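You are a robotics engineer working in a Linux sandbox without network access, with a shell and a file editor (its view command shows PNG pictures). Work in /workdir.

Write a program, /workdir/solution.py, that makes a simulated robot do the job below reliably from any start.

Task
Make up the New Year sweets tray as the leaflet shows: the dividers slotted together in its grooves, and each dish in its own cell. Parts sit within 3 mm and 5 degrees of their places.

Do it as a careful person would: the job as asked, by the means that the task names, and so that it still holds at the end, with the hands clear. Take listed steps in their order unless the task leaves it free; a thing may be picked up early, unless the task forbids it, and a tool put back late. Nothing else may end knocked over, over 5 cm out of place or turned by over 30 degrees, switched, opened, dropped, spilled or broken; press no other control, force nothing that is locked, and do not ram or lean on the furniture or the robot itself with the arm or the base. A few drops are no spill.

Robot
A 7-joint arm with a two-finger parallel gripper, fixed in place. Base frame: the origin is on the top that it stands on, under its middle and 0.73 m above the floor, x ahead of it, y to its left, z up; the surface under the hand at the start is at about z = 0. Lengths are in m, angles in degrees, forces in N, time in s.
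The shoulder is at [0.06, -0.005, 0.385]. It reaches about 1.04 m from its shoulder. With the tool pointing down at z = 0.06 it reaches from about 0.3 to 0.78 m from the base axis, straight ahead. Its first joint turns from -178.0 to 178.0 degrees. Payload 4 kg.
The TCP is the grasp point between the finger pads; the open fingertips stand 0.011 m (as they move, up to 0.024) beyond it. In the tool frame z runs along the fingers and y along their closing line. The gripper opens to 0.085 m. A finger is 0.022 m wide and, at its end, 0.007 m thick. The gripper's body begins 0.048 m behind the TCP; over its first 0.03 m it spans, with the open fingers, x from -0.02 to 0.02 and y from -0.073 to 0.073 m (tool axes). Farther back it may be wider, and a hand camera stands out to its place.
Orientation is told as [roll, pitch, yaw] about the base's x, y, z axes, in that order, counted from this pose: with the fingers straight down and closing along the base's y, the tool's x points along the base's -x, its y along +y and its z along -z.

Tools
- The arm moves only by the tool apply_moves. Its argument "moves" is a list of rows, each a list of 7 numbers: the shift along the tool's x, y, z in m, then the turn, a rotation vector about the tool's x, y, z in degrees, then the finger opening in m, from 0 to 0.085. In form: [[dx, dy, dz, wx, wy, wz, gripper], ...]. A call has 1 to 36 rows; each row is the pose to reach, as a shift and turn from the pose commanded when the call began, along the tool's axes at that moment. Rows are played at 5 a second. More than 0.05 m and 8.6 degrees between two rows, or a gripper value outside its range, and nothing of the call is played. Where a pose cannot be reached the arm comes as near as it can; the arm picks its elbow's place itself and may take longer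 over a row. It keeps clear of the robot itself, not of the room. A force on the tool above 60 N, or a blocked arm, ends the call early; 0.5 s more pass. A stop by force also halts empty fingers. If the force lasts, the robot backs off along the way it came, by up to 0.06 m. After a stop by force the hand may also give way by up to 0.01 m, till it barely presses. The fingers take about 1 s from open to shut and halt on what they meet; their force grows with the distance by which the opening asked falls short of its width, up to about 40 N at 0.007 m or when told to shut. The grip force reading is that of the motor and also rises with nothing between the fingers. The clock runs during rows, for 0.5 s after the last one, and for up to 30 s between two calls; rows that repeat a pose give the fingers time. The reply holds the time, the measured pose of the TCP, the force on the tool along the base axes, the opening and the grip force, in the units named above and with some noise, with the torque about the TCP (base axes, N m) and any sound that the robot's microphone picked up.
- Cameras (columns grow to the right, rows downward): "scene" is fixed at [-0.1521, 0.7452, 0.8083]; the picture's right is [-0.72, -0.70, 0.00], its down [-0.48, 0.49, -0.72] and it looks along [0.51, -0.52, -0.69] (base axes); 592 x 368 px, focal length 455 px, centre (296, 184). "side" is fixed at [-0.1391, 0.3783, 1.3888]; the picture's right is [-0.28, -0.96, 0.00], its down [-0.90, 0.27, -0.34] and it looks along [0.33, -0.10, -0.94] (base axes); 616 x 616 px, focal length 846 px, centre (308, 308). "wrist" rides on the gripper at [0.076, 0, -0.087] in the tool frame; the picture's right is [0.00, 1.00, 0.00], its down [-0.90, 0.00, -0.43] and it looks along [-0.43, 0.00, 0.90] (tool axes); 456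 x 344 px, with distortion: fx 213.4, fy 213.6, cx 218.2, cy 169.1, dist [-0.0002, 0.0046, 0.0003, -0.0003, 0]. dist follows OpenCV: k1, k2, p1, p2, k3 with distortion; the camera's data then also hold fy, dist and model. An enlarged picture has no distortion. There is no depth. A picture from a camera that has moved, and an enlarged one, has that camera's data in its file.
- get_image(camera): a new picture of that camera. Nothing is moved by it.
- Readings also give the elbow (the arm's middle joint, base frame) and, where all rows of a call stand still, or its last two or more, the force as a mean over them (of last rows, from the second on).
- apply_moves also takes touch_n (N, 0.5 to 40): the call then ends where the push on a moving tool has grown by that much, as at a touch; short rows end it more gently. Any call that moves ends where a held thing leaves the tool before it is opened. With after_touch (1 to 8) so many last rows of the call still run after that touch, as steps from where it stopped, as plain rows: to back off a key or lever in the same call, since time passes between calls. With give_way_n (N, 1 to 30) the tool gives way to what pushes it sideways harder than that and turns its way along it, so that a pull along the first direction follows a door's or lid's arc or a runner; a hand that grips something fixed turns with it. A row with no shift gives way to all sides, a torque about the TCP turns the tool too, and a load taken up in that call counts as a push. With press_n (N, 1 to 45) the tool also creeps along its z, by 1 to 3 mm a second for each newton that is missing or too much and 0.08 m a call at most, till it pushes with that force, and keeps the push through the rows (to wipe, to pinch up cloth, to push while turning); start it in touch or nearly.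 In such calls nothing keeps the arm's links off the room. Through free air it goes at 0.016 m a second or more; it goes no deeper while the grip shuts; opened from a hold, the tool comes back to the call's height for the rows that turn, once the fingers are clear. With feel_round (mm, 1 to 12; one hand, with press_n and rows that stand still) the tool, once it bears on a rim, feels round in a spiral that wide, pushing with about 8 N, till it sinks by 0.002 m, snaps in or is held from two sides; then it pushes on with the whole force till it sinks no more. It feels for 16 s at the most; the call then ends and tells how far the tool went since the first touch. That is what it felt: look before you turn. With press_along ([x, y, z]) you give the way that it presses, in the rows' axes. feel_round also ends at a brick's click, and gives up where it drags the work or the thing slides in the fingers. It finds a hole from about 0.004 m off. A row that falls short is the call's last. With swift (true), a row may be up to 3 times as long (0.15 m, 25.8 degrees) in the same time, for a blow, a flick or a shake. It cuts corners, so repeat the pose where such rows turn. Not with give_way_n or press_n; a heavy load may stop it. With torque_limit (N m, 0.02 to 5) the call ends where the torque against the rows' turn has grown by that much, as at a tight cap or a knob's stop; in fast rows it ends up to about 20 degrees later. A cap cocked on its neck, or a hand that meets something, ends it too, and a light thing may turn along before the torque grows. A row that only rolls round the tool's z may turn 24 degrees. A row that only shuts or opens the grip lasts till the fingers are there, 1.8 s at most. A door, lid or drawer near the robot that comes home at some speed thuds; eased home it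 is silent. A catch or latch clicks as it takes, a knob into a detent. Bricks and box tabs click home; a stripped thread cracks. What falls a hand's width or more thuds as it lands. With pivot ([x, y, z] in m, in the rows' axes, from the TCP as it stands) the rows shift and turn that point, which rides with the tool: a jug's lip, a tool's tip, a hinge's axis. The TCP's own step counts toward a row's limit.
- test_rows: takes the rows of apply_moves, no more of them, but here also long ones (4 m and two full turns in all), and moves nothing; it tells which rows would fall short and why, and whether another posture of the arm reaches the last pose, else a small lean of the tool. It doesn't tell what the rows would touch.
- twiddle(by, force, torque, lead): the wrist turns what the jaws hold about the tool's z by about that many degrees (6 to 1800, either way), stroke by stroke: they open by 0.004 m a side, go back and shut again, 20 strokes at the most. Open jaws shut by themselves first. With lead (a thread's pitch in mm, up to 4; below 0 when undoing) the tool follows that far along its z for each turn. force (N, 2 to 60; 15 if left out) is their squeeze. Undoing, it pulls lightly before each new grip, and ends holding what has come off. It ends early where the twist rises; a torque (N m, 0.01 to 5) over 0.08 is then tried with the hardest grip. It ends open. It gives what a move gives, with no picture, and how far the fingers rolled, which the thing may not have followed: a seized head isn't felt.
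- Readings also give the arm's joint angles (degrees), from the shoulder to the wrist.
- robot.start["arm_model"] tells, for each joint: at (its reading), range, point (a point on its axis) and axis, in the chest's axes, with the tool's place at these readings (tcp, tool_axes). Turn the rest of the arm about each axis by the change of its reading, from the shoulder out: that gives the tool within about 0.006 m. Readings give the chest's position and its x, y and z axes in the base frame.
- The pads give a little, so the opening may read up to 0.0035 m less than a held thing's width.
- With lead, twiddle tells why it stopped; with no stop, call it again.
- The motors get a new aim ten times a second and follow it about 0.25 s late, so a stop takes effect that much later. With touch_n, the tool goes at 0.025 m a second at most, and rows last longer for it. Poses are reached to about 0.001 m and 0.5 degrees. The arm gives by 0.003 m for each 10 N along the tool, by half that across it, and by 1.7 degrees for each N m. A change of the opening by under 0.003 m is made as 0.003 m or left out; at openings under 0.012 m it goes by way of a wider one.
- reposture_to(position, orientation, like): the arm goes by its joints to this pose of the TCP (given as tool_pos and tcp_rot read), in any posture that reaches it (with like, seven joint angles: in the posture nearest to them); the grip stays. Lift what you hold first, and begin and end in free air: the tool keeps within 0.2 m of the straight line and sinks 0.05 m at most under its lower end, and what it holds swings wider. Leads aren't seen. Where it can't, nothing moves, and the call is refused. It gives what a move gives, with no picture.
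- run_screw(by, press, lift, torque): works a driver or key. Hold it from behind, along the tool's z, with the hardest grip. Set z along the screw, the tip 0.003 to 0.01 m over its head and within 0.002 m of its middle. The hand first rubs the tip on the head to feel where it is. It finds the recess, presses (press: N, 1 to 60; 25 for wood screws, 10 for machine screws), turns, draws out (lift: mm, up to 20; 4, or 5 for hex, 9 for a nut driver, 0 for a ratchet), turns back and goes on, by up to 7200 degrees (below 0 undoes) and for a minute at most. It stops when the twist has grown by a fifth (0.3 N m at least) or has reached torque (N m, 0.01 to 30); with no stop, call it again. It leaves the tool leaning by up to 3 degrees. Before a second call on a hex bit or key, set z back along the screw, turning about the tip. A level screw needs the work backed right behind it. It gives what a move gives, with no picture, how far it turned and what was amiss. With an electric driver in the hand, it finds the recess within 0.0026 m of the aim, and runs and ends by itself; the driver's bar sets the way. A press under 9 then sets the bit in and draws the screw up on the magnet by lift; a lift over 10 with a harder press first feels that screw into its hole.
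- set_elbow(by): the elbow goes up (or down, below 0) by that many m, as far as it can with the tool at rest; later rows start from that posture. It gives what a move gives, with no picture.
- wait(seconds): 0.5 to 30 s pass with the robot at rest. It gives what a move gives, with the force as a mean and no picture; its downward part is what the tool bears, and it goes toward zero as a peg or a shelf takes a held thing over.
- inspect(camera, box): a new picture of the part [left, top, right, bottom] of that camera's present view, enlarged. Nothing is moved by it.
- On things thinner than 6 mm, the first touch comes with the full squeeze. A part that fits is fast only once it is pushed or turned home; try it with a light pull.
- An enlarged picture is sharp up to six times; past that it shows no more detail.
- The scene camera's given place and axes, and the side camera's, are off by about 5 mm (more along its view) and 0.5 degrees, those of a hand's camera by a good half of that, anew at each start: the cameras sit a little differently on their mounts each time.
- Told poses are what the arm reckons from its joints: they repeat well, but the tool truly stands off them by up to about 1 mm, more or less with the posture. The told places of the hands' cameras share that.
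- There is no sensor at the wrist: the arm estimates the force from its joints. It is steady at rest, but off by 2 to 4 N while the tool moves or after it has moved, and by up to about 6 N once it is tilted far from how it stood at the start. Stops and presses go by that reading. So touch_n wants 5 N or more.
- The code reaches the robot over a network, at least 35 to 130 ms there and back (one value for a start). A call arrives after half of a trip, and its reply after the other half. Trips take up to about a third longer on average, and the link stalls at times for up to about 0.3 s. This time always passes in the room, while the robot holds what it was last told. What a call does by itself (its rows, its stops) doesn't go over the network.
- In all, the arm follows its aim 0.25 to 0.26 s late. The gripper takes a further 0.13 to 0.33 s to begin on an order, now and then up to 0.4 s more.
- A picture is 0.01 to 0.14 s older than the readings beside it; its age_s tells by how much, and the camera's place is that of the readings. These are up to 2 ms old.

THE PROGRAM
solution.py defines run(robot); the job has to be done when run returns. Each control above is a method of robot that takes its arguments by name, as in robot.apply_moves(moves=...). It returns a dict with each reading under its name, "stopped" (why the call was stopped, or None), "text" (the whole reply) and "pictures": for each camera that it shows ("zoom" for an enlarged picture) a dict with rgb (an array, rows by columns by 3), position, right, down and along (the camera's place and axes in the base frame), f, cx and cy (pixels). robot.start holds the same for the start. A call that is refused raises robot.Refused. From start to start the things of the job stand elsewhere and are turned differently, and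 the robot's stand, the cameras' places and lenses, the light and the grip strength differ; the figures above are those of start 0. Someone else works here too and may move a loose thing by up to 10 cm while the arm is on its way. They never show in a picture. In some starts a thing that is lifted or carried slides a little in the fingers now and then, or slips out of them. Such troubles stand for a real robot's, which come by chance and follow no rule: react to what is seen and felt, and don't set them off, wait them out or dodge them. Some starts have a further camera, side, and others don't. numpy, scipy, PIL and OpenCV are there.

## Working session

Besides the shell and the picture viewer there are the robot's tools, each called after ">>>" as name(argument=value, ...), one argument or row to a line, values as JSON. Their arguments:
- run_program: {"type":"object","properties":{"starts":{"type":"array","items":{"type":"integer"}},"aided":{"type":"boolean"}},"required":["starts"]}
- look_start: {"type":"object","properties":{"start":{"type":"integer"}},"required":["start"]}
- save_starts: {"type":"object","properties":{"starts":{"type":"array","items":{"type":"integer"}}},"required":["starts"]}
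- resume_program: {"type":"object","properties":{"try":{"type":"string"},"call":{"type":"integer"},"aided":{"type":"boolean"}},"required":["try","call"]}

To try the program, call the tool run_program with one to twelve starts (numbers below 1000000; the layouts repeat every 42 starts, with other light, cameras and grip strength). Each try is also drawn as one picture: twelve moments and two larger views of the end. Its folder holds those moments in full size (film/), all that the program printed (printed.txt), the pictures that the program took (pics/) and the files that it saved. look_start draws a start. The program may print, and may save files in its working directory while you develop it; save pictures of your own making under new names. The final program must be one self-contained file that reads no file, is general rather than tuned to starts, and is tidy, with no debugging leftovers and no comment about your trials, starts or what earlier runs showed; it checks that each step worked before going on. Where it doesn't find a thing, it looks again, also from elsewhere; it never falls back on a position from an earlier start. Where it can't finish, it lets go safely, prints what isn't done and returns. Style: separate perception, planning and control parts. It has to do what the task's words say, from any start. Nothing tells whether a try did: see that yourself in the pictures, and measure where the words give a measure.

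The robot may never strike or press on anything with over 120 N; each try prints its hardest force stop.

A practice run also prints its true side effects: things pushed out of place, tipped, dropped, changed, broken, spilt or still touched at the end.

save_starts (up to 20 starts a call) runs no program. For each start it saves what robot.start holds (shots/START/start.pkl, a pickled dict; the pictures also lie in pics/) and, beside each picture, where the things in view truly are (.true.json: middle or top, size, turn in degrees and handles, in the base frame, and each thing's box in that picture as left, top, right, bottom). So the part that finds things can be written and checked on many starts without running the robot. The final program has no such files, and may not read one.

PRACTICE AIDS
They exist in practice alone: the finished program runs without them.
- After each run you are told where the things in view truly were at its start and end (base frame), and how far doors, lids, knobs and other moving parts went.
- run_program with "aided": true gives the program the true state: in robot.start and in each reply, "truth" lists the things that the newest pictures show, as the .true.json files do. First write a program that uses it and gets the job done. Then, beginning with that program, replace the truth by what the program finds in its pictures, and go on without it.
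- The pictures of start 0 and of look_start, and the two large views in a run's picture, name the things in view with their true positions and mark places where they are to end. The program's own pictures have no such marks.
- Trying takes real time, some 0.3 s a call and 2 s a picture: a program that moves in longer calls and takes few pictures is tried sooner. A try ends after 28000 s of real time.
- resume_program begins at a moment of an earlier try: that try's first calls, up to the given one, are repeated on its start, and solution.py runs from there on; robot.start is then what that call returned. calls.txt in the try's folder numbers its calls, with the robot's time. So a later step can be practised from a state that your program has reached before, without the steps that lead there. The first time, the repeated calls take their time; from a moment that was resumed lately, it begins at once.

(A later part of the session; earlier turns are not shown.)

```bash
cd /workdir && cat src/p3_planning.py
```

```text
# ----------------------------------------------------------------------------
# Planning
# ----------------------------------------------------------------------------

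APPROACH = 0.035  # the last stretch to a grasp runs along the fingers
ROBOT_BASE = Body.standing((0.0, 0.07, 0.05), 0, (0.28, 0.38, 0.12))


@dataclass
class Scene:
    """Where everything is believed to be. Dividers go by their number, dishes by their colour."""
    tray: Body = None
    board: Body = None
    leaflet: Body = None
    berths: dict = field(default_factory=dict)  # how each divider stood in its rack
    things: dict = field(default_factory=dict)
    placed: set = field(default_factory=set)  # the parts that were last seen in their places
    arrangement: list = None  # the dishes' colours, in the order of CELLS
    missed: list = field(default_factory=list)  # the grasps that have failed since a part was last moved

    @property
    def racks(self):
        return [block for berth in self.berths.values() for block in rack_under(berth)]

    def dishes(self, without):
        return [thing for name, thing in self.things.items() if name in SWEETS and name not in without]

    def slot(self, number, near_yaw=0.0):
        """The place of a divider in the tray; number 0 is the long one."""
        offset, yaw = ((0, 90), (0.5, 0), (-0.5, 0))[number]
        centre = level(self.tray.to_base((0, offset * CELL_PITCH, 0)), TRAY_RIM - DIVIDER_HEIGHT / 2)
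        return Body.standing(centre, wrapped(self.tray.yaw + yaw, near_yaw, 180),
                             (DIVIDER_LENGTHS[number], DIVIDER_THICKNESS, DIVIDER_HEIGHT))

    def cell(self, colour):
        """The place of a dish in the tray."""
        centre = self.tray.to_base(CELLS[self.arrangement.index(colour)])
        return dish_at(level(centre, TRAY_FLOOR + DISH_HEIGHT / 2)).moved(0, self.tray.axes)

    def offset(self, name):
        """How far a dish's axis is off its place at the worst; for a divider, its ends, across and in height."""
        thing = self.things[name]
        place, axis = (self.cell(name), UP) if name in SWEETS else (self.slot(name, thing.yaw), np.array([1, 0, 0]))
        ends = np.outer((-0.5, 0.5), place.size * axis)
        return float(np.linalg.norm((place.to_own(thing.to_base(ends)) - ends) * (1 - 0.7 * axis), axis=1).max())

    def untried(self, pose):
        """Whether a grasp differs from those that have failed."""
        return all(np.linalg.norm(pose.place - missed.place) > 0.012
                   or np.abs(np.diag(pose.axes.T @ missed.axes)).min() < 0.94 for missed in self.missed)

    def move_tray(self, tray):
        """Takes note of where the tray now stands, with all that is in it."""
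        for name in self.placed:
            self.things[name] = self.things[name].carried(self.tray, tray)
        self.tray = tray

    def support(self, places):
        """The height of the ground at these places on the plan."""
        points = np.insert(places, 2, BOARD_TOP / 2, axis=-1)
        in_tray = self.tray.box_distance(points + UP * BOARD_TOP) < 0
        return np.select([in_tray, self.board.box_distance(points) < 0], [TRAY_FLOOR, BOARD_TOP], 0.0)

    def workspace(self):
        """Where on the plan a loose thing may be."""
        points = Plan.points(BOARD_TOP / 2)
        behind = np.abs(self.leaflet.to_own(points)[..., 1]) < LEAFLET_SIZE[1] / 2 + 0.02
        behind &= self.leaflet.to_own(points)[..., 2] < 0
        return (self.board.box_distance(points) < 0.14) & (ROBOT_BASE.box_distance(points) > 0) & ~behind

    def bare_board(self):
        """Where on the plan the board is clear of the tray and the known racks."""
        points = Plan.points(BOARD_TOP + RACK_HEIGHT)
        room = np.min([body.box_distance(points) for body in (self.tray, *self.berths.values())], axis=0)
        return (self.board.box_distance(Plan.points(BOARD_TOP / 2)) < 0) & (room > 0.015)

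    def fixtures(self):
        """Boxes for all that stays put."""
        def part(body, offset, size, top):
            return Body.standing(level(body.to_base((*offset, 0)), top / 2), body.yaw, (*size, top))

        edge = (TRAY_SIZE - TRAY_WALL) / 2
        boxes = [ROBOT_BASE, self.leaflet, self.board, *self.racks, part(self.tray, (0, 0), TRAY_SIZE, TRAY_FLOOR),
                 part(self.board, (BOARD_SIZE[0] / 2 - 0.004, 0), (0.01, BOARD_SIZE[1]), BOARD_LIP)]
        for side in (-1, 1):
            boxes.append(part(self.tray, (side * edge[0], 0), (TRAY_WALL, TRAY_SIZE[1]), TRAY_RIM))
            boxes.append(part(self.tray, (0, side * edge[1]), (TRAY_SIZE[0], TRAY_WALL), TRAY_RIM))
        return boxes

    def distances(self, points, without=None):
        """How far each point is from the table and from all but one thing; exact up to 0.1 m."""
        middle = points.reshape(-1, 3).mean(axis=0)
        spread = np.linalg.norm(points - middle, axis=-1).max()
        measures = [box.box_distance for box in self.fixtures()]
        measures += [thing.cylinder_distance if name in SWEETS else thing.box_distance
                     for name, thing in self.things.items() if name != without]
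        return np.min([points[..., 2]] + [measure(points) for measure in measures
                                          if measure(middle) < spread + 0.1], axis=0)

    def clearances(self, poses, opening, width, without=None):
        """The least gap between the hand and anything else, for each pose, while the fingers shut to this width."""
        openings = np.linspace(opening, width, int(np.ceil((opening - width) / 0.015)) + 1)
        points, radii = map(np.concatenate, zip(*map(hand_spheres, openings)))
        return (self.distances(np.array([pose.to_base(points) for pose in poses]), without) - radii).min(axis=1)


@lru_cache
def hand_spheres(opening):
    """Points on the gripper, closest together at the front of its parts, and spheres for its camera and the wrist."""
    shares = np.array([*itertools.product([0], np.linspace(0, 1, 4), np.linspace(0, 1, 6)),
                       *itertools.product((0.1, 0.25, 0.4, 0.6, 0.8, 1), (0, 1), (0, 0.5, 1))])
    points = [ndimage.map_coordinates(part[..., k], shares.T, order=1)
              for part in hand_parts(opening) for k in range(3)]
    points = np.array(points).reshape(-1, 3, len(shares)).transpose(0, 2, 1).reshape(-1, 3)
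    spheres = [(*(CAMERA_PLACE - (0, 0, 0.008)), 0.034)] + [(0, 0, z, 0.05) for z in np.arange(-0.11, -0.35, -0.04)]
    spheres = np.vstack([np.insert(points, 3, 0, axis=1), spheres])
    return spheres[:, :3], spheres[:, 3]


def upper_arm(pose):
    """The way from the shoulder to the elbow, with the elbow as high as it goes."""
    distance, direction = np.linalg.norm(pose.reach), unit(pose.reach)
    along = min((UPPER_ARM ** 2 - FOREARM ** 2 + distance ** 2) / (2 * distance), UPPER_ARM)
    return along * direction + np.sqrt(UPPER_ARM ** 2 - along ** 2) * unit(UP - direction[2] * direction)


def within_reach(pose):
    """Whether the arm takes this pose with its elbow up, its wrist not bent back, and some room left in its joints."""
    if not NEAREST_WRIST <= np.linalg.norm(pose.reach) <= FARTHEST_WRIST or abs(pose.twist) > 160:
        return False
    forearm = unit(pose.reach - upper_arm(pose))
    inward = np.cross(unit(np.cross(UP, pose.reach)), forearm)
    return angle_between(forearm, pose.axes[:, 2]) < 110 and pose.axes[:, 2] @ inward > -0.17


def leaned_into_reach(pose, pivot=None):
    """The pose, leaned about a point toward or away from the robot as far as the arm's reach asks for."""
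    pivot = pose.place if pivot is None else pivot
    for _ in range(30):
        distance = np.linalg.norm(pose.reach)
        way = int(distance > FARTHEST_WRIST - 0.001) - int(distance < NEAREST_WRIST + 0.001)
        if not way:
            break
        leaned = Pose(pose.place, pose.yaw, pose.lean + 2 * way * unit(np.cross(pivot - SHOULDER, UP)))
        pose = leaned.at(pivot - leaned.axes @ pose.to_own(pivot))
    return pose


def viewpoint(target, distance, twist=0.0):
    """A pose that points at the target from above, with the TCP at this distance."""
    return leaned_into_reach(Pose(target + UP * distance, bearing(target - SHOULDER) + MID_TWIST + twist), target)


def opposite_viewpoints(scene, target, distance):
    """Two poses that put the camera on opposite sides of the target, slantwise to the tray's grid."""
    twist = wrapped(scene.tray.yaw + 45 - bearing(target - SHOULDER) - MID_TWIST, 90, 90)
    return [viewpoint(target, distance, twist), viewpoint(target, distance, twist - 180)]


def route(scene, start, end, cargo=()):
    """Poses that lead from start to end over everything; cargo holds a held thing's corners in the tool frame."""
    points, radii = hand_spheres(0.07)
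    points, radii = np.vstack([points, *cargo]), np.append(radii, np.zeros(len(cargo)))
    top = max([TRAY_RIM] + [thing.centre[2] + DISH_RADIUS for thing in scene.things.values()])
    count = int(max(gap(start.place, end.place) / 0.08, start.swing_to(end) / 30)) + 1
    poses = []
    for share in np.linspace(0, 1, count + 1):
        pose = start.toward(end, share)
        pose = pose.at_height(max(pose.place[2], top + 0.012 - np.min(points @ pose.axes[2] - radii)))
        while scene.leaflet and np.min(scene.leaflet.box_distance(pose.to_base(points)) - radii) < 0.016:
            pose = pose.shifted(0.01 * scene.leaflet.up)
        poses.append(leaned_into_reach(pose))
    return poses + [end]


def divider_grasp(scene, number):
    """The grasp on a standing divider by its faces, and the finger opening for it; None where there is no room.

    A short one is taken off its middle, so that the fingers miss the long one at the crossing.
    """
    divider, options = scene.things[number], []
    target = scene.slot(number)
    for half_turns, opening in itertools.product((0, 1), (0.03, 0.018)):
        pose = Pose.from_axes(divider.centre, turn(UP * (divider.yaw + 180 * half_turns)) @ TOOL_DOWN)
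        pose = pose.shifted((0.017 if number else 0.0) * pose.axes[:, 0] + UP * (DIVIDER_HEIGHT / 2 + 0.006))
        room = scene.clearances([pose], opening, DIVIDER_THICKNESS, number)[0]
        if within_reach(pose) and room > 0 and scene.untried(pose):
            cost = abs(pose.twist) / 200 + abs(wrapped(pose.yaw - target.yaw, period=180)) / 400
            options.append((cost - min(room, 0.006) * 200 - opening, pose, opening))
    return min(options, key=lambda option: option[0])[1:] if options else None


def finger_places(divider, slants):
    """Ways to put the fingers on a divider, best first: how far along it, at what slant, and which way round."""
    stations = sorted(np.linspace(-1, 1, 13) * (divider.size[0] / 2 - 0.007), key=abs)
    return [(station, turn(UP * 180 * half_turns) @ turn((0, slant, 0)) @ TOOL_DOWN)
            for slant, station, half_turns in itertools.product(slants, stations, (0, 1))]


def righted(divider):
    """The stances that the closing fingers can bring a divider to, each with how far a finger sweeps it along.

    One that lies is scooped up: the lower finger carries its top edge along till it is square to the fingers.
    One that leans is tipped upright about its foot.
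    """
    roll, side = abs(divider.roll), np.sign(divider.roll)
    if roll < 55:
        yield divider, 0.0
    if 5 < roll < 45:
        yield divider.rolled(-side * roll, -DIVIDER_HEIGHT / 2), DIVIDER_HEIGHT * np.sin(np.radians(roll))
    for lean in (50, 55, 45, 35):
        if 0 < roll - lean <= 45:
            held = divider.rolled(side * (lean - roll), DIVIDER_HEIGHT / 2)
            sweep = (divider.centre[2] - held.centre[2] + 0.002) * 2 / np.sin(np.radians(lean))
            yield held.moved(sweep * side * held.axes[:, 1]), sweep


def face_grasps(divider):
    """Grasps on the faces of a divider in any pose, best first, as (pose, opening, the divider once it is held)."""
    for held, sweep in righted(divider):
        for (station, axes), spare in itertools.product(finger_places(divider, (0, 15, -15)), (0.014, 0.007)):
            opening = round(2 * sweep + DIVIDER_THICKNESS + spare, 3)
            tips = held.to_base((station, 0, DIVIDER_HEIGHT / 2 - 0.016))
            pose = Pose.from_axes(tips, held.axes @ axes).backed(fingertip(opening))
            yield pose, opening, held.moved((fingertip(DIVIDER_THICKNESS) - fingertip(opening)) * pose.axes[:, 2])


def edge_grasps(divider):
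    """Grasps on the long edges of a lying divider, with the fingertips halfway down them, as face_grasps gives."""
    slope = divider.roll - 90 * np.sign(divider.roll)
    for askew in dict.fromkeys((0, -round(np.clip(slope, -42, 42) / 3) * 3, 9, -9)):
        flat = divider.rolled(askew - 90 * np.sign(divider.roll))
        depth = DIVIDER_HEIGHT / 2 * abs(np.sin(np.radians(askew)))
        for (station, axes), spare in itertools.product(finger_places(divider, (0, 10, -10)), (0.012, 0.007)):
            opening = DIVIDER_HEIGHT + spare
            pose = Pose.from_axes(flat.to_base((station, 0, -depth)), flat.axes @ axes).backed(fingertip(opening))
            if pose.tilt < 45:
                yield pose, opening, divider.rolled(askew) if abs(askew) < 10 else divider


def breadth(body, pose):
    """How wide a box is between the fingers."""
    return float(np.ptp(pose.to_own(body.corners())[:, 1]))


def first_sound(scene, number, grasps):
    """The first of these grasps on a divider that is in reach with room to spare; else the first with any room.

    After each miss it asks for more room beside the fingers.
    """
    tight, wary = None, 0.004 * len(scene.missed)
    for pose, opening, held in grasps:
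        if not (opening <= FULL_OPENING and abs(pose.twist) < 135 and scene.untried(pose) and within_reach(pose)):
            continue
        room = scene.clearances([pose], opening, opening, number)[0]
        if room > (0.002 if tight else 0.0) and within_reach(pose.backed(APPROACH)):
            way_in = [pose.backed(distance) for distance in (0.0015, 0.012, APPROACH)]
            room = min(room, scene.clearances(way_in, opening + wary, breadth(held, pose), number).min())
            if room > 0.002:
                return pose, opening, held
            tight = tight or (room > 0 and (pose, opening, held))
    return tight or None


def ledge_for(scene, number, held, holding):
    """The pose that lays a divider, held by its edges, across the tray, where a finger gets under it."""
    sides = (0,) if number == 0 else (CELL_PITCH / 2, -CELL_PITCH / 2)
    for across, outward, half_turns in itertools.product((0, -0.06, 0.06), sides, (0, 1)):
        centre = level(scene.tray.to_base((outward, across, 0)), TRAY_RIM + DIVIDER_THICKNESS / 2)
        lying = Body.standing(centre, scene.tray.yaw + 180 * half_turns, held.size).rolled(90 * np.sign(held.roll))
        pose = tool_for(held, holding, lying, twist=0.0)
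        if (within_reach(pose) and scene.clearances([pose.backed(0.004)], DIVIDER_HEIGHT + 0.01, DIVIDER_HEIGHT)[0] > 0
                and first_sound(scene, number, itertools.islice(face_grasps(lying), 20))):
            return pose
    return None


def skin_of(divider):
    return divider.to_base(np.array(list(itertools.product(np.linspace(-1, 1, 41), (-1, 1), np.linspace(-1, 1, 7))))
                           * divider.size / 2)


def pushing_pose(scene, number, stroke):
    """Where the shut fingers go down behind a divider to push it with this stroke; None where there is no room."""
    divider = scene.things[number]
    frame = Body.standing(divider.centre, bearing(stroke), divider.size)
    skin = frame.to_own(skin_of(divider))
    for aside, share, yaw in itertools.product((0, -0.006, 0.006, -0.012, 0.012), (0.3, 0.6), (0, 180, 90, 270)):
        ahead = skin[np.abs(skin[:, 1] - aside) < 0.008]
        if not len(ahead):
            continue
        rear = ahead[ahead[:, 0] < ahead[:, 0].min() + 0.006]
        tips = frame.to_base((rear[:, 0].min() - 0.018, aside, min(rear[:, 2].min() + share * np.ptp(rear[:, 2]),
                                                                  rear[:, 2].max() - 0.003)))
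        pose = Pose.from_axes(tips, turn(UP * (frame.yaw + yaw)) @ TOOL_DOWN).backed(fingertip(0))
        pose = leaned_into_reach(leaned_into_reach(pose.shifted(stroke), tips + stroke).shifted(-stroke), tips)
        pose = pose.shifted(UP * (tips[2] - pose.to_base(hand_spheres(0.0)[0])[:, 2].min()))
        path = [pose.shifted(part * stroke) for part in np.linspace(0, 1, 6)] + [pose.backed(0.02)]
        if (abs(pose.twist) < 135 and scene.untried(pose) and all(map(within_reach, path))
                and scene.clearances(path, 0.0, 0.0, number).min() > 0.001):
            return pose
    return None


def push_for(scene, number):
    """A push that brings a divider to where it can be taken, or else any push, as (pose, stroke)."""
    divider, anyhow = scene.things[number], None
    skin = skin_of(divider)
    snug = min(scene.distances(skin, without=number).min(), 0) - 0.002
    for distance, angle in itertools.product((0.02, 0.04, 0.06, 0.08), (90, -90, 0, 180)):
        shift = distance * heading(divider.yaw + angle)
        if scene.distances(skin + np.linspace(0, 1, 9)[:, None, None] * shift, without=number).min() < snug:
            continue
        stroke = shift + 0.007 * unit(shift)
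        if pose := pushing_pose(scene, number, stroke):
            pushed = divider.moved(0.8 * shift)
            if first_sound(scene, number, itertools.chain(edge_grasps(pushed), face_grasps(pushed))):
                return pose, stroke
            anyhow = pose, stroke
    return anyhow


def tool_for(held, holding, goal, twist=None):
    """The pose that brings a held thing to its goal, when the tool now stands at holding."""
    axes = goal.axes @ held.axes.T @ holding.axes
    return Pose.from_axes(goal.centre - axes @ holding.to_own(held.centre), axes,
                          holding.twist if twist is None else twist)


def misfit(divider, slot):
    """How far the worse end of a divider lies off its slot, seen from above."""
    feet = np.array([[-1, 0, -1], [1, 0, -1]]) * divider.size / 2
    return float(np.abs(slot.to_own(divider.to_base(feet)) - feet)[:, :2].max())


@dataclass
class Hold:
    """How the fingers sit on a dish, in its own frame: where their tips end, the tool's axes, and the width held."""
    tips: np.ndarray
    axes: np.ndarray
    width: float


@dataclass
class Grasp:
    """A pose of the tool with the fingers open round a dish."""
    pose: Pose
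    opening: float
    width: float
    cost: float


def hold_across(slant, depth):
    """The hold across a dish with the fingers at this slant to its axis; depth runs from 1 (full) to 0 (the tips)."""
    axes = turn((0, slant, 0)) @ TOOL_DOWN
    share, end = np.clip((abs(slant) - 15) / 75, 0, 1), np.sign(np.round(-1.7 * axes[2, 2]))
    full = UP * 0.014 * (1 - share) + (0.008 + 0.002 * share) * axes[:, 2]
    least = UP * (0.0025 + 0.0135 * end) + (0.002 if end else -0.004) * axes[:, 2]
    return Hold(least + depth * (full - least), axes, 2 * DISH_RADIUS)


def hold_by_ends(side, depth):
    """The hold on a dish by its foot and its lip."""
    axes = turn((90 * side, 0, 0)) @ TOOL_DOWN
    return Hold((0.024 * depth - 0.016) * axes[:, 2], axes, DISH_HEIGHT)


def dish_grasps(scene, colour, dish, hold, most_tilt):
    """The cheapest sound grasps on a dish with this hold. The fingers stand less wide where there is little room."""
    frame = turn(UP * bearing(dish.up)) @ turn((0, dish.tilt, 0)) if 1 < dish.tilt < 179 else dish.axes
    poses = []
    for roll in range(0, 360, 15):
        rolled = turn(dish.up * roll) @ frame
        axes = rolled @ hold.axes
        if angle_between(axes[:, 2], -UP) <= most_tilt and abs(axes[2, 1]) < 0.4:
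            pose = Pose.from_axes(dish.centre + rolled @ hold.tips, axes).backed(fingertip(hold.width))
            if scene.untried(pose) and all(map(within_reach, (pose, pose.backed(APPROACH), pose.shifted(UP * 0.05)))):
                poses.append(pose)
    for opening in (hold.width + 0.014, hold.width + 0.004) if poses else ():
        rooms = scene.clearances(poses, opening, hold.width, colour)
        grasps = [Grasp(pose, opening, hold.width, pose.tilt / 10 + (pose.tilt / 45) ** 2 + (pose.twist / 150) ** 4
                        + 2 * abs(pose.axes[2, 1]) + 2 * max(1 - room / 0.008, 0) - 200 * (opening - hold.width))
                  for pose, room in zip(poses, rooms) if room > 0]
        if grasps:
            return sorted(grasps, key=lambda grasp: grasp.cost)[:2]
    return []


def free_places(scene, colour):
    """A few places on the board, apart from each other, with the most room and the easiest reach."""
    points = Plan.points(BOARD_TOP + RACK_HEIGHT)[::3, ::3].reshape(-1, 3)
    points = points[np.all(np.abs(scene.board.to_own(points)[:, :2]) < BOARD_SIZE / 2 - 0.045, axis=1)]
    others = [scene.tray, *scene.racks, *(thing for name, thing in scene.things.items() if name != colour)]
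    room = np.min([other.box_distance(points) for other in others], axis=0)
    radius = np.linalg.norm((points - SHOULDER)[:, :2], axis=1)
    way = np.linalg.norm(points - scene.things[colour].centre, axis=1)
    order = np.argsort(0.2 * np.abs(radius - 0.43) + 0.05 * way - np.minimum(room, 0.09))
    places = []
    for point in points[order][room[order] > 0.045]:
        if len(places) < 3 and all(gap(point, place) > 0.08 for place in places):
            places.append(point)
    return places


def dish_stages(scene, colour):
    """Where a dish may go next, best first, as (goals, the holds to try at each depth, the tool's greatest tilt).

    It goes straight into its cell if it can. Else it is put on the board, as near to upright as the hand can turn it.
    """
    dish, places = scene.things[colour], free_places(scene, colour)
    straight = [partial(hold_across, slant) for slant in (0, -5, 5, -10, 10)]
    slanted = straight + [partial(hold_across, sign * slant)
                          for slant in (*range(15, 180, 10), 90, 180) for sign in (-1, 1)]
    yield [scene.cell(colour)], straight, 12
    yield [dish_at(level(place, BOARD_TOP + DISH_HEIGHT / 2)) for place in places], slanted, 65
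    if dish.tilt > 45:
        lying = [dish_at(level(place, BOARD_TOP + DISH_RADIUS), heading(bearing(place - SHOULDER) + side))
                 for place in places for side in (-70, 70)]
        yield lying, slanted + [partial(hold_by_ends, side) for side in (-1, 1)], 65
        yield [dish_at(level(place, BOARD_TOP + DISH_HEIGHT / 2), -UP) for place in places], slanted, 65


def dish_moves(scene, colour):
    """Ways to take a dish toward its cell, best first, as (grasp, release, goal)."""
    for (goals, holds, most_tilt), depth in itertools.product(dish_stages(scene, colour), (1.0, 0.5, 0.0)):
        moves = []
        for hold in (hold_at(depth) for hold_at in holds):
            grasps = dish_grasps(scene, colour, scene.things[colour], hold, 65)
            moves += [(grasp.cost + release.cost + 0.2 * rank + grasp.pose.swing_to(release.pose) / 720,
                       grasp, release, goal)
                      for rank, goal in enumerate(goals) if grasps
                      for release in dish_grasps(scene, colour, goal, hold, most_tilt) for grasp in grasps]
        for move in sorted(moves, key=lambda move: move[0])[:4]:
            yield move[1:]
```

```bash
cd /workdir && cat src/p5_job.py; cat dev.py x_slip.py
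```

```text
# ----------------------------------------------------------------------------
# The job
# ----------------------------------------------------------------------------

class Scout:
    """Carries the camera about and keeps the scene up to date."""

    def __init__(self, hand, eyes, fixed_pictures):
        self.hand, self.eyes, self.scene = hand, eyes, hand.scene
        self.fixed_views = [View(picture, camera_of(picture), Calibration()) for picture in fixed_pictures]
        self.surveys = 0

    def view_from(self, pose):
        """The view from this pose, or from wherever the arm gets on the way."""
        try:
            self.hand.travel(pose, opening=FULL_OPENING)
        except Setback:
            self.hand.arm.unwind()
        return self.eyes.look()

    def views_all_round(self, middle, distance):
        twists = (130, 45, -45, -130)[::1 if self.hand.arm.pose.twist > 0 else -1]
        return [self.view_from(viewpoint(middle, distance, twist)) for twist in twists]

    def tray_guesses(self):
        yield from (spot_tray(view) for view in self.fixed_views)
        for angle in (30, 60, 0, -30):
            yield spot_tray(self.view_from(viewpoint(0.45 * heading(angle), 0.3)))

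    def find_tray(self):
        """Finds the tray and, by views of it from all sides and two heights, how the wrist camera sits and sees."""
        calibration = self.eyes.calibration
        for tray in filter(None, self.tray_guesses()):
            views = self.views_all_round(tray.centre, 0.19)
            balance_colours(views, tray, calibration)
            if tray := calibrate(views, spot_tray(views[0]) or tray, calibration):
                self.scene.move_tray(tray)
                for across in (0.06, -0.06):
                    views += self.views_round(tray.to_base((0, across, 0)), 0.085)
                return self.scene.move_tray(calibrate(views, tray, calibration) or tray)
        raise Setback("the tray wasn't found")

    def study_leaflet(self):
        """Finds the leaflet behind the tray and reads which dish goes where."""
        scene = self.scene
        for across in (-0.1, -0.2, 0.0, -0.3, 0.1):
            place = level(scene.tray.to_base((0.085, across, 0)), 0.22)
            pose = Pose(place, scene.tray.yaw, -25 * scene.tray.axes[:, 1])
            leaflet = find_leaflet(self.view_from(Pose.from_axes(pose.place, pose.axes, 30)))
            if leaflet:
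                close = self.eyes.look(leaflet.to_base(PANEL_PLACE + circle(0.09, 0)))
                scene.leaflet = find_leaflet(close) or leaflet
                scene.arrangement = read_leaflet(close, scene.leaflet)
                if scene.arrangement:
                    return
        raise Setback("the leaflet couldn't be read")

    def survey(self):
        """Looks over the whole board, each time from another side, for the parts that aren't in their places."""
        scene, views = self.scene, []
        outward, swing = ((0.05, 0), (0.0, 70), (0.1, -70))[self.surveys % 3]
        self.surveys += 1
        for across in (0.42, 0.2, -0.05, -0.3):
            pose = viewpoint(level(scene.tray.to_base((outward, across, 0)), BOARD_TOP), 0.25)
            views.append(self.view_from(Pose(pose.place, scene.tray.yaw - 180 + swing, pose.lean)))
        scene.board = scene.board or find_board(views, scene.tray)
        require(scene.board, "the board wasn't found")
        for number in range(len(scene.berths), len(DIVIDER_LENGTHS)):
            divider = spot_divider(views, DIVIDER_LENGTHS[number], scene.bare_board())
            if not divider:
                break
            scene.berths[number] = scene.things[number] = divider
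        allowed = dict.fromkeys(set(SWEETS) - scene.placed, scene.workspace())
        scene.things.update(spot_dishes(views, allowed, scene.support, scene.dishes(without=allowed), roughly=True))

    def views_round(self, middle, distance):
        """Goes to two viewpoints on opposite sides of a point, and gives the whole view from each."""
        for pose in sorted(opposite_viewpoints(self.scene, middle, distance), key=self.hand.arm.pose.swing_to):
            yield self.view_from(pose)

    def locate(self, *names):
        """Measures parts afresh from two sides, and with them the tray. Gives the names of those that it saw."""
        scene = self.scene
        middle = np.mean([scene.things[name].centre for name in names], axis=0)
        wide, close = [], {name: [] for name in names}
        for view in self.views_round(middle, 0.08 + 0.6 * max(scene.things[name].size[0] for name in names)):
            wide.append(view)
            for name in names:
                close[name].append(self.eyes.look_at(scene.things[name], 0.012))
        if gap(middle, scene.tray.centre) < 0.12:
            self.follow_tray(wide)
        found = {}
        for name in names:
            thing = scene.things[name]
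            if name in SWEETS:
                found.update(spot_dishes(close[name], {name: Plan.near(thing.centre, 0.03)}, scene.support,
                                         scene.dishes(without=[name])))
            elif divider := fit_divider(close[name], thing):
                found[name] = divider
        scene.things.update(found)
        return list(found)

    def search_divider(self, number):
        """Looks from all sides for a divider that has fallen, first where it was last seen."""
        scene = self.scene
        last = scene.things.pop(number, scene.berths[number])
        for point in (last.centre, *scene.tray.to_base([(0.05, across, 0) for across in (0, -0.22, 0.22)])):
            middle = level(point, TRAY_FLOOR)
            views = self.views_all_round(middle, 0.165)
            if gap(middle, scene.tray.centre) < 0.12:
                self.follow_tray(views)
            known = scene.fixtures() + [thing for name, thing in scene.things.items() if name not in SWEETS]
            if divider := spot_fallen_divider(views, DIVIDER_LENGTHS[number], middle, known):
                corners = divider.corners()
                sunk = scene.support(corners[:, :2]).min() - corners[:, 2].min()
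                scene.things[number] = divider.moved(UP * max(sunk, 0))
                return

    def find(self, name):
        """Measures a part where it was last seen, or else searches for it. Tells whether it was found."""
        scene = self.scene

        def measured():
            return (name in scene.things and (name in SWEETS or abs(scene.things[name].roll) < 5)
                    and bool(self.locate(name)))

        if measured():
            return True
        if name in scene.berths:
            self.search_divider(name)
            return measured() or name in scene.things
        scene.things.pop(name, None)
        self.survey()
        return measured()

    def follow_tray(self, views=None):
        """Measures the tray afresh, which stands loose on the board."""
        views = views or list(self.views_round(self.scene.tray.centre, 0.19))
        for spans in ((0.004, 0.002), (0.015, 0.008, 0.004, 0.002)):
            tray, share = fit_tray(views, self.scene.tray, spans)
            if share > 0.6:
                return self.scene.move_tray(tray)
        return self.find_tray()


def measure_held_divider(hand, eyes):
    """Finds the line on which the pads hold a divider, while the pale board is behind it. Tells whether it could."""
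    held, view = hand.held, eyes.look(hand.arm.pose.to_base([(0.02, 0, 0.006), (0.09, 0, 0.006)]))
    seen, share = fit_body([view], held, divider_contours, (0, 0.002, 0, 0, 0, 1), (0.003, 0.001), held.axes)
    if share > 0.4:
        hand.held = seen
    return share > 0.4


class DividerFitter:
    """Takes a divider from its rack and slides it into its grooves."""

    NUDGES = ((0, 0, 0), (0, 0.0007, 0), (0, -0.0007, 0), (0.0009, 0, 0), (-0.0009, 0, 0))  # after each miss

    def __init__(self, hand, eyes, scout):
        self.hand, self.eyes, self.scout = hand, eyes, scout
        self.arm, self.scene = hand.arm, hand.scene
        self.nudges = [itertools.cycle(self.NUDGES) for _ in DIVIDER_LENGTHS]
        self.taken = set()

    def can_take(self, number):
        return self.scene.things[number].tilt < 2 and divider_grasp(self.scene, number) is not None

    def move(self, number):
        self.pick(number)
        require(measure_held_divider(self.hand, self.eyes), "it can't be made out in the fingers")
        slot = self.sight_slot(number)
        if self.insert(slot.moved(slot.axes @ next(self.nudges[number]))):
            self.hand.let_go(0.016)
        else:
            self.hand.put_back()
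            self.scout.follow_tray()

    def pick(self, number):
        scene, divider = self.scene, self.scene.things[number]
        grasp, opening = divider_grasp(scene, number)
        self.hand.travel(grasp.backed(APPROACH), opening=opening)
        seen, share = fit_body([self.eyes.look()], divider, divider_contours, (0, 0.003, 0, 0, 0, 2),
                               (0.004, 0.002), divider.axes)
        require(share > 0.5, "it isn't where it was")
        scene.things[number] = seen
        if number not in self.taken:
            scene.berths[number] = seen
            self.taken.add(number)
        self.hand.take(number, grasp.shifted(seen.centre - divider.centre), DIVIDER_THICKNESS)

    def sight_slot(self, number):
        """Carries the divider over its slot, and finds that slot's line in the same view as the divider's."""
        hand, scene = self.hand, self.scene
        slot = scene.slot(number, hand.held.yaw)
        hand.travel(tool_for(hand.held, self.arm.pose, slot).at_height(0.16))
        tray, share = fit_body([self.eyes.look()], scene.tray, tray_contours, (0, 0.002, 0, 0, 0, 0.5),
                               (0.003, 0.002), slot.axes)
        if share < 0.5:
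            hand.put_back()
            self.scout.follow_tray()
            raise Setback("the tray isn't where it was")
        return slot.carried(scene.tray, tray)

    def insert(self, slot):
        """Lines the divider up just over the rim and lowers it. Tells whether it went well into the grooves."""
        hand, arm = self.hand, self.arm
        for _ in range(4):
            hand.move(tool_for(hand.held, arm.pose, slot).shifted(UP * 0.046), step=0.015)
            hand.move(tool_for(hand.held, arm.pose, slot).shifted(UP * 0.033), step=0.005, touch_n=7)
            if misfit(hand.held, slot) < 0.0005:
                break
        height = tool_for(hand.held, arm.pose, slot).place[2]
        hand.move(arm.aim.at_height(height - 0.002), step=0.003, touch_n=7)
        if 0.001 < arm.pose.place[2] - height < 0.012:
            hand.move(arm.aim.at_height(height - 0.003), step=0.002, touch_n=12)
        return arm.pose.place[2] - height < 0.012


class DividerRescuer:
    """Gets a fallen divider a step back toward its rack.

    It is stood in the rack if its faces can be grasped. Else it is taken by its edges and laid across the tray,
    where they can. Where there is no room for that either, it is first pushed into the open.
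    """

    def __init__(self, hand, eyes):
        self.hand, self.eyes = hand, eyes
        self.arm, self.scene = hand.arm, hand.scene

    def move(self, number):
        divider = self.scene.things[number]
        if grasp := first_sound(self.scene, number, face_grasps(divider)):
            self.stand_in_rack(number, *grasp)
        elif grasp := first_sound(self.scene, number, edge_grasps(divider)):
            self.lay_across_tray(number, *grasp)
        else:
            self.push(number)

    def stand_in_rack(self, number, grasp, opening, held):
        hand, berth = self.hand, self.scene.berths[number]
        hand.travel(grasp.backed(APPROACH), opening=opening)
        self.scene.things[number] = held
        hand.take(number, grasp, DIVIDER_THICKNESS)
        berth = min(berth, berth.moved(0, turn(UP * 180)),
                    key=lambda goal: abs(tool_for(hand.held, self.arm.pose, goal, twist=0.0).twist))
        hand.travel(tool_for(hand.held, self.arm.pose, berth, twist=0.0).shifted(UP * 0.05))
        measure_held_divider(hand, self.eyes)
        release = tool_for(hand.held, self.arm.pose, berth)
        hand.move(release.shifted(UP * 0.025), step=0.01)
        hand.move(release.shifted(UP * -0.008), step=0.003, touch_n=7)
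        hand.let_go(0.016)

    def lay_across_tray(self, number, grasp, opening, held):
        hand, arm = self.hand, self.arm
        hand.travel(grasp.backed(APPROACH), opening=opening)
        hand.feel_down(grasp)
        self.scene.things[number] = held
        hand.lift(number, breadth(held, grasp))
        release = ledge_for(self.scene, number, hand.held, arm.pose)
        require(release, "there is no place to lay it")
        hand.travel(release.shifted(UP * 0.03))
        hand.move(release.shifted(UP * -0.003), step=0.003, touch_n=6)
        hand.let_go(DIVIDER_HEIGHT + 0.01)

    def push(self, number):
        hand, arm, scene = self.hand, self.arm, self.scene
        plan = push_for(scene, number)
        require(plan, "there is no room to take it")
        pose, stroke = plan
        hand.travel(pose.backed(APPROACH), opening=0.0)
        hand.feel_down(pose)
        hand.move(arm.aim.shifted(stroke), step=0.005, touch_n=10)
        clear = arm.aim.shifted(-0.004 * unit(stroke))
        hand.move(clear, clear.backed(APPROACH), step=0.01)
        scene.things[number] = scene.things[number].moved(stroke)
        scene.missed.clear()


class DishSetter:
    """Takes a dish toward its cell."""

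    def __init__(self, hand, eyes, scout):
        self.hand, self.eyes, self.scout = hand, eyes, scout
        self.arm, self.scene = hand.arm, hand.scene

    def move(self, colour):
        grasp, release, goal = self.choose_move(colour)
        self.pick(colour, grasp)
        self.hand.travel(release.pose.shifted(UP * 0.055))
        self.measure_held(colour)
        self.set_down(release.pose, goal)
        self.hand.let_go(release.opening)

    def choose_move(self, colour):
        for grasp, release, goal in dish_moves(self.scene, colour):
            if self.arm.can_follow(*route(self.scene, self.arm.aim, grasp.pose.backed(APPROACH)), grasp.pose,
                                   *route(self.scene, grasp.pose, release.pose)):
                return grasp, release, goal
        raise Setback("there is no way to take it")

    def pick(self, colour, grasp):
        dish = self.scene.things[colour]
        self.hand.travel(grasp.pose.backed(APPROACH), opening=grasp.opening)
        seen, share = fit_body([self.eyes.look_at(dish, 0.008)], dish, partial(dish_contours, colour),
                               (0.005, 0.005, 0, 0, 0, 0), (0.004, 0.002, 0.001))
        require(share > 0.4, "it isn't where it was")
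        self.scene.things[colour] = seen
        self.hand.take(colour, grasp.pose.shifted(seen.centre - dish.centre), grasp.width)

    def measure_held(self, colour):
        """Finds how the dish sits in the fingers."""
        held, pose = self.hand.held, self.arm.pose
        held = held.moved(-pose.to_own(held.centre)[1] * pose.axes[:, 1])
        seen, share = fit_body([self.eyes.look_at(held, 0.012)], held, partial(dish_contours, colour),
                               (0.005, 0.001, 0.005, 0, 8, 0), (0.008, 0.004, 0.002, 0.001), pose.axes)
        self.hand.held = seen if share > 0.6 else held

    def set_down(self, release, goal):
        hand = self.hand
        planned = hand.held.carried(self.arm.pose, release)
        upright = Body(goal.centre, turn(turn_between(planned.up, goal.up)) @ planned.axes, goal.size)
        release = leaned_into_reach(tool_for(planned, release, upright), goal.centre)
        hand.move(release.shifted(UP * 0.04), step=0.01)
        hand.move(release.shifted(UP * -0.0015), step=0.003, touch_n=7)
        require(self.arm.pose.place[2] < release.place[2] + 0.008, "it caught on something")


class Job:
    """Places the parts one by one, each checked before the next: the long divider, the short ones, the dishes."""

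    MOVES, RETRIES, ROUNDS = 8, 6, 3

    def __init__(self, robot):
        self.scene = Scene()
        self.arm = Arm(robot)
        self.hand, eyes = Hand(self.arm, self.scene), Eyes(robot, self.arm)
        pictures = robot.start["pictures"]
        self.scout = Scout(self.hand, eyes, [pictures[name] for name in ("scene", "side") if name in pictures])
        self.fitter, self.setter = (worker(self.hand, eyes, self.scout) for worker in (DividerFitter, DishSetter))
        self.rescuer = DividerRescuer(self.hand, eyes)

    def unplaced(self):
        parts = [*range(len(DIVIDER_LENGTHS)), *(self.scene.arrangement or SWEETS)]
        return [name for name in parts if name not in self.scene.placed]

    def work(self):
        for step in (self.scout.find_tray, self.scout.study_leaflet, self.scout.survey):
            self.persist(step)
        for _ in range(self.ROUNDS):
            for name in self.unplaced():
                self.place(name)
            self.persist(self.check_all)
            if not self.unplaced():
                return
        raise Setback("the last check wasn't passed")

    def place(self, name):
        """Works on a part until it is seen in its place."""
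        for _ in range(self.MOVES):
            self.persist(partial(self.advance, name))
            if name in self.scene.placed:
                return
        raise Setback(f"{describe(name)} wouldn't go into its place")

    def advance(self, name):
        """Measures a part and, unless it is in its place, moves it toward that place."""
        require(self.scout.find(name), f"{describe(name)} wasn't found")
        if self.scene.offset(name) < TOLERANCE:
            self.scene.placed.add(name)
        elif name in SWEETS:
            self.setter.move(name)
        else:
            (self.fitter if self.fitter.can_take(name) else self.rescuer).move(name)

    def check_all(self):
        """Measures all parts once more, since setting one down may have shifted another."""
        scene = self.scene
        scene.placed = {name for name in self.scout.locate(*scene.placed) if scene.offset(name) < TOLERANCE}

    def persist(self, step):
        """Does a step, and tries it anew after each setback."""
        for _ in range(self.RETRIES - 1):
            try:
                return step()
            except Setback:
                self.recover()
        return step()

    def recover(self):
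        """Gets the hand empty and clear, and the arm into its usual posture."""
        if self.hand.name is not None:
            with suppress(Setback):
                self.hand.put_back()
        if self.hand.name is not None:
            self.hand.let_go(self.hand.width + 0.008)
        self.arm.move(self.arm.aim.backed(APPROACH), step=0.01)
        self.arm.unwind()


def describe(name):
    if name in SWEETS:
        return f"the {name} dish"
    return ("the long divider", "the left short divider", "the right short divider")[name]


def run(robot):
    job = Job(robot)
    try:
        job.work()
    except Setback as trouble:
        with suppress(Setback):
            job.recover()
        print(f"Stopped: {trouble}. Not done: {', '.join(map(describe, job.unplaced())) or 'the last check'}.")
    else:
        print("The dividers and the dishes are in their places.")


# ---------------- dev wrapper (not part of the final program) ----------------
import pickle as _pk, time as _tm, builtins as _bi, traceback as _tb, sys as _sys
_log=[None]; _rec=[None]; _fits=[]
def LOG(*a):
    if _log[0]: _bi.print(*a,file=_log[0],flush=True)
def _mm(v): return '['+' '.join('%.1f'%(x*1e3) for x in v)+']'
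def _short(t): return f"{t['name'].split()[0][:5]}{np.round(np.array(t['centre'])*1e3).astype(int).tolist()}y{t['yaw']:.0f}".replace(' ','')+(f"t{t['tilt']}" if t['tilt'] else '')
class _Rec:
    def __init__(s,r):
        s._r=r; s.start=r.start; s.Refused=r.Refused; s.n=0; s.calls=[('start',{},r.start)]; s.seen={}; s.truth=r.start.get('truth')
        s._diff(r.start)
    def _diff(s,o):
        out=[]
        if o.get('truth'): o['truth']=[dict(dict(yaw=0,tilt=0),**t) for t in o['truth'] if 'centre' in t and any(w in t['name'] for w in('dish','divider','tray','board'))]
        for t in o.get('truth') or []:
            k=_short(t); old=s.seen.setdefault(t['name'],[])
            if k not in old[-2 if 'short' in t['name'] else -1:]: old.append(k); out.append(k)
        if o.get('truth'): s.truth=o['truth']
        return ' '.join(out)
    def __getattr__(s,name):
        def call(**k):
            s.n+=1
            try: o=getattr(s._r,name)(**k)
            except Exception as e:
                LOG(f'#{s.n}',name,'REFUSED',e); raise
            s.calls.append((name,k,o))
            if 'tool_pos' in o and name!='inspect':
                extra=[l for l in o['text'].split('\n') if l.split(':')[0] not in('time','tool_pos','tcp_rot','wrist_force','mean force','wrist_torque','grip_width','gripper_force','joint angles','elbow','chest position','chest axes',"joints allow a turn about the tool's z of")]
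                LOG(f"#{s.n} t{o['time']:.0f} n{len(k.get('moves',[]))}{'T' if 'touch_n' in k else ''}",_mm(o['tool_pos']),str(o['tcp_rot']).replace(' ',''),'F'+str(np.round(o['wrist_force']).astype(int).tolist()).replace(' ',''),'w%.1f/%.0f'%(o['grip_width']*1e3,o['gripper_force']),(o['stopped'] or '').replace('the force on the tool changed by as much as was asked; the commanded pose now lies on the row\'s line, as far along as the tool got','TOUCH'),*[e for e in extra if not e.startswith('stopped')],s._diff(o))
            else: LOG(f'#{s.n}',name[:4],o['text'][:150] if name=='test_rows' else '',s._diff(o))
            return o
        return call
def _vs(b):
    T=[t for t in (_rec[0].truth or []) if abs(max(t['size'])-max(b.size))<.004] if _rec[0] else []
    if not T: return ''
    t=min(T,key=lambda t:np.linalg.norm(b.centre-t['centre']))
    return 'err'+_mm(b.centre-t['centre'])+' true y%.0f t%s'%(t['yaw'],t['tilt'])
def _body(b): return 'None' if b is None else _mm(b.centre)+' y%.2f t%.1f@%.0f '%(b.yaw,b.tilt,bearing(b.up))+_vs(b)
_fit_body=fit_body
def fit_body(views,body,contour,freedom,spans,frame=np.eye(3)):
    b,sh=_fit_body(views,body,contour,freedom,spans,frame)
    who=_sys._getframe(1).f_code.co_name; colour=contour.args[0] if hasattr(contour,'args') else contour.__name__
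    if who not in('fit_dish','settled'):
        LOG('   fit',who,colour,'share %.2f'%sh,'d'+_mm((b.centre-body.centre)@frame),_body(b))
        _fits.append((who,[getattr(v,'call',None) for v in views],body,colour,freedom,spans,frame,b,sh))
    return b,sh
def _logged(name,owner=None,fmt=lambda r:r):
    f=getattr(owner,name) if owner else globals()[name]
    def g(*a,**k):
        r=f(*a,**k); LOG('   '+name,*[x for x in a if isinstance(x,(int,str))],fmt(r)); return r
    setattr(owner,name,g) if owner else globals().__setitem__(name,g)
_mm1=lambda r:'None' if r is None else '%.2f'%(r*1e3)
_logged('misfit',fmt=_mm1); _logged('read_leaflet'); _logged('calibrate',fmt=_body); _logged('spot_divider',fmt=_body)
SCORES=[]
_refine=refine_divider
def refine_divider(*a,**k):
    r=_refine(*a,**k); SCORES.append(r[0]); return r
SCORES.append(0)
_logged('spot_fallen_divider',fmt=lambda b:'s%.2f '%max(SCORES[-8:])+_body(b)+(' roll%.0f'%b.roll if b else ''))
_off=Scene.offset
def _off2(s,n):
    r=_off(s,n)
    if _sys._getframe(1).f_code.co_name not in('<listcomp>',): LOG('   offset',n,_mm1(r))
    return r
Scene.offset=_off2
_spot_dishes=spot_dishes
def spot_dishes(views,allowed,support,known,roughly=False):
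    r=_spot_dishes(views,allowed,support,known,roughly)
    for c in allowed: LOG('   spot',c,'c%.2f'%dish_scores(views,c,r[c].centre[None],r[c].up)[0] if c in r else '',_body(r.get(c)))
    _fits.append(('spot',[getattr(v,'call',None) for v in views],dict(r),list(allowed),list(known),support.__self__.tray,support.__self__.board))
    return r
_look=Eyes.look
def _look2(self,points=None):
    v=_look(self,points); v.call=_rec[0].n; _rec[0].calls[-1][2]['hand']=(v.hand[0].place,v.hand[0].yaw,v.hand[0].lean,v.hand[1]); _rec[0].cal=self.calibration; return v
Eyes.look=_look2
def _wrap(C,name):
    f=getattr(C,name)
    def g(self,*a,**k):
        LOG('>>',name,*[x for x in a if isinstance(x,(int,str))]); return f(self,*a,**k)
    setattr(C,name,g)
for _C in (Job,Scout,DividerFitter,DividerRescuer,DishSetter):
    for _n in [n for n in vars(_C) if n[0]!='_' and n not in('view_from','views_round','views_all_round','can_take','find','tray_guesses','unplaced','persist') and callable(getattr(_C,n))]: _wrap(_C,_n)
for _n in ('take','let_go','put_back'): _wrap(Hand,_n)
_si=Setback.__init__
def _si2(self,*a): LOG('!! SETBACK',*a); Exception.__init__(self,*a)
Setback.__init__=_si2
_run=run
def _plain(x):
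    if isinstance(x,Body): return ('Body',x.centre,x.axes,x.size)
    if isinstance(x,dict): return {k:_plain(v) for k,v in x.items()}
    if isinstance(x,(list,tuple)): return [_plain(v) for v in x]
    return x
def run(robot):
    _log[0]=open('log.txt','w'); rec=_rec[0]=_Rec(robot); t0=_tm.time(); c0=_tm.process_time(); del _fits[:]
    try: _run(rec)
    except Exception:
        LOG(_tb.format_exc()); raise
    finally:
        LOG('real %.0f cpu %.0f'%(_tm.time()-t0,_tm.process_time()-c0))
        for _,_,o in rec.calls:
            for p in o.get('pictures',{}).values(): p['rgb']=cv2.imencode('.png',p['rgb'])[1]
        cal=rec.__dict__.get('cal')
        _pk.dump(dict(calls=rec.calls,fits=_plain(_fits),cal=cal and (cal.mount,cal.grey)),open('calls.pkl','wb'))


# ---- experiment: let each part go once, somewhere on its way ----
_job=[None]; _done=set(); _rng=[None]
_ji=Job.__init__
def _ji2(self,robot):
    _ji(self,robot); _job[0]=self; _done.clear()
    _rng[0]=np.random.default_rng(int(abs(robot.start['pictures']['scene']['position'][0])*1e6)+SEED)
Job.__init__=_ji2
_travel=Hand.travel
def _travel2(self,pose,opening=None):
    rng=_rng[0]; who=_sys._getframe(1).f_code.co_name
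    if self.name is not None and self.name not in _done and who in('sight_slot','move') and (self.name in SWEETS)in KINDS and (self.name not in SWEETS or gap(pose.place,self.scene.tray.centre)<.11):
        _done.add(self.name)
        if rng.uniform()>SHARE: return _travel(self,pose,opening)
        arm=self.arm; start=arm.aim; dish=self.name in SWEETS
        goal=pose.at_height(max(pose.place[2],.125)); start=start.at_height(.125)
        if dish:
            goal=goal.at_height(.135); start=start.at_height(.135)
            s=np.clip(1-rng.uniform(.02,.2)/max(gap(start.place,goal.place),.05),0,1)
        else: s=rng.uniform(0,1)**1.5
        p=start.toward(goal,s).shifted(np.append(rng.normal(0,.006,2),0)); p=leaned_into_reach(Pose(p.place,p.yaw,p.lean+np.append(np.clip(rng.normal(0,14 if dish else 5,2),-25,25),0)))
        self.move(start,p); keep=arm.opening
        way=unit(goal.place-start.place)*(rng.uniform(.05,.1) if dish else rng.uniform(0,.04))
        arm.move(p.shifted(way),opening=self.width+.012,step=.025 if dish else .012,rest=2)
        LOG('DROP',self.name)
        self.move(arm.aim.shifted(UP*.03)); self.move(arm.aim,opening=keep,rest=4)
    return _travel(self,pose,opening)
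Hand.travel=_travel2
```

```bash
cd /workdir && cp -r src /tmp/src_024b && ls runs | tail -5 && ls runs/023* | head -20; cat lf.sh lg.sh; cat t39.py; cat ev.py
```

```text
024_start3
024_start43
024_start6
024_start7
024_start9
runs/023_start14:
calls.pkl
calls.txt
film
film.png
log.txt
pics
printed.txt
solution.py

runs/023_start15:
calls.pkl
calls.txt
film
film.png
log.txt
pics
printed.txt
solution.py

#!/bin/sh
# lf.sh RUN PATTERN N : condensed log
grep -v -E '^#[0-9]+ insp $|^>> (advance|move|locate|take|recover|follow_tray|choose_move)|w8[45]\.[0-9]/0 *$|fit_tray|^   misfit|test every' runs/$1/log.txt | grep -m1 -A$3 -E "$2" | sed -e 's/divider_contours/div/; s/tray_contours/tray/; s/stopped in row/row/; s/the commanded pose is now the measured one//' | cut -c1-${4:-175}
#!/bin/sh
# lg.sh RUN PATTERN N : N lines of the log from the first match
grep -v -E '^#[0-9]+ insp $|look_along' runs/$1/log.txt | grep -m1 -A$3 -E "$2" | sed -e 's/divider_contours/div/; s/tray_contours/tray/; s/stopped in row/row/; s/the commanded pose is now the measured one//' | cut -c1-${4:-170}
"""rescue planner on recorded and made-up fallen dividers"""
from lib import *
from t37 import scene
def chain(sc,n):
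    out=[]; t0=time.time()
    for k in range(3):
        d=sc.things[n]
        if abs(d.roll)<1 and d.tilt<2 and divider_grasp(sc,n): out.append('std'); break
        if g:=first_sound(sc,n,face_grasps(d)): out.append('F(st%.0f t%.0f o%.0f)'%(d.to_own(g[0].place)[0]*1e3,g[0].tilt,g[1]*1e3)); break
        if g:=first_sound(sc,n,edge_grasps(d)):
            del sc.things[n]; out.append('E(st%.0f t%.0f o%.0f)'%(d.to_own(g[0].place)[0]*1e3,g[0].tilt,g[1]*1e3)+('' if ledge_for(sc,n,g[2],g[0]) else 'NOLEDGE')); break
        p=push_for(sc,n)
        if not p: out.append('STUCK'); break
        out.append('P%s'%(p[1][:2]*1e3).round()); sc.things[n]=d.moved(p[1]-.007*unit(p[1]))
    return ' '.join(out)+' %.0fs'%(time.time()-t0)
def desc(sc,d): return '%.3f '%sc.tray.centre[1]+'%s y%.0f r%.0f p%.0f'%(((d.centre-level(sc.tray.centre,0))*1e3).round(),d.yaw,d.roll,np.degrees(np.arcsin(d.axes[2,0])))
if sys.argv[2]=='real':
    res=pickle.load(open('/tmp/res019.pkl','rb'))
    for r,number,last,ns,sc,T in drops('019'):
        d=Body(*res[r.name,number])
        if number: sc.things[0]=sc.slot(0) if d.centre[2]<.03 or gap(d.centre,sc.tray.centre)>.15 else sc.berths[0]
        sc.things[number]=d; print(number,desc(sc,d),chain(sc,number),flush=True)
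else:
    rng=np.random.default_rng(int(sys.argv[1])); k=0
    while k<22:
        y0=rng.choice([.145,.245,.345]); sc=scene(y0,0); n=rng.integers(3); size=sc.things[n].size
        for m in range(n,3): sc.things[m]=sc.berths[m]
        sc.things['pink']=dish_at((.42,y0+.19,.034)); sc.things['white']=dish_at((.32,y0+.19,.034)); sc.things['green']=dish_at((.4,y0-.36,.034))
        if rng.random()<.6:
            c=(rng.uniform(.39,.47),y0+rng.normal(0,.02),.0145) if n==0 else (rng.uniform(.3,.39),y0-rng.uniform(.12,.3),.0145)
            d=Body.standing(c,(90 if n==0 else 0)+rng.normal(0,8),size).rolled(rng.choice([-90,90]))
        else:
            t=rng.uniform(12,55); off=.015*np.sin(np.radians(t))+.0026; z=.012+.015*np.cos(np.radians(t))+.0025*np.sin(np.radians(t))
            d=Body.standing((.3955+off,y0+rng.normal(0,.015),z),90,size).rolled(-t) if n==0 else Body.standing((rng.uniform(.31,.37),y0-.12-off,z),0,size).rolled(-t)
        if sc.distances(skin_of(d),n).min()<-.0005: continue
        k+=1; sc.things[n]=d; print(n,desc(sc,d),chain(sc,n),flush=True)
"""events in a run: setbacks, slips, real time"""
import sys,glob,re
for d in sorted(glob.glob(f'runs/{sys.argv[1]}*'),key=lambda d:int(d.split('start')[1])):
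    L=open(d+'/log.txt').read().split('\n'); out=[]; cur=''; last=''
    for l in L:
        m=re.match(r'>> (\w+) ?(.*)',l)
        if m:
            if m[1]=='place': cur=m[2]
            if m[1] in('survey','put_back','search_divider','stand_in_rack','lay_across_tray','push','check_all','find_tray'): out.append(f'{cur}:{m[1]}')
            last=m[1]
        if l.startswith('!!'): out.append(f'{cur}:{last}:"{l[11:40]}"')
        m=re.match(r'#(\d+) .*held thing left',l)
        if m: out.append(f'SLIP#{m[1]}')
        m=re.search(r'find_top_break.* (-?[\d.]+)$',l)
        if m and abs(float(m[1]))>1.6: out.append(f'tb{m[1]}')
        if 'Error' in l or 'REFUSED' in l: out.append(l[:80])
        if l.startswith('real'): out.append(l)
    o=[]
    for x in out:
        if o and o[-1][0]==x: o[-1][1]+=1
        else: o.append([x,1])
    print(d[5:],' '.join(x+(f'x{n}' if n>1 else '') for x,n in o[1:])[:int(sys.argv[2]) if len(sys.argv)>2 else 700])
```

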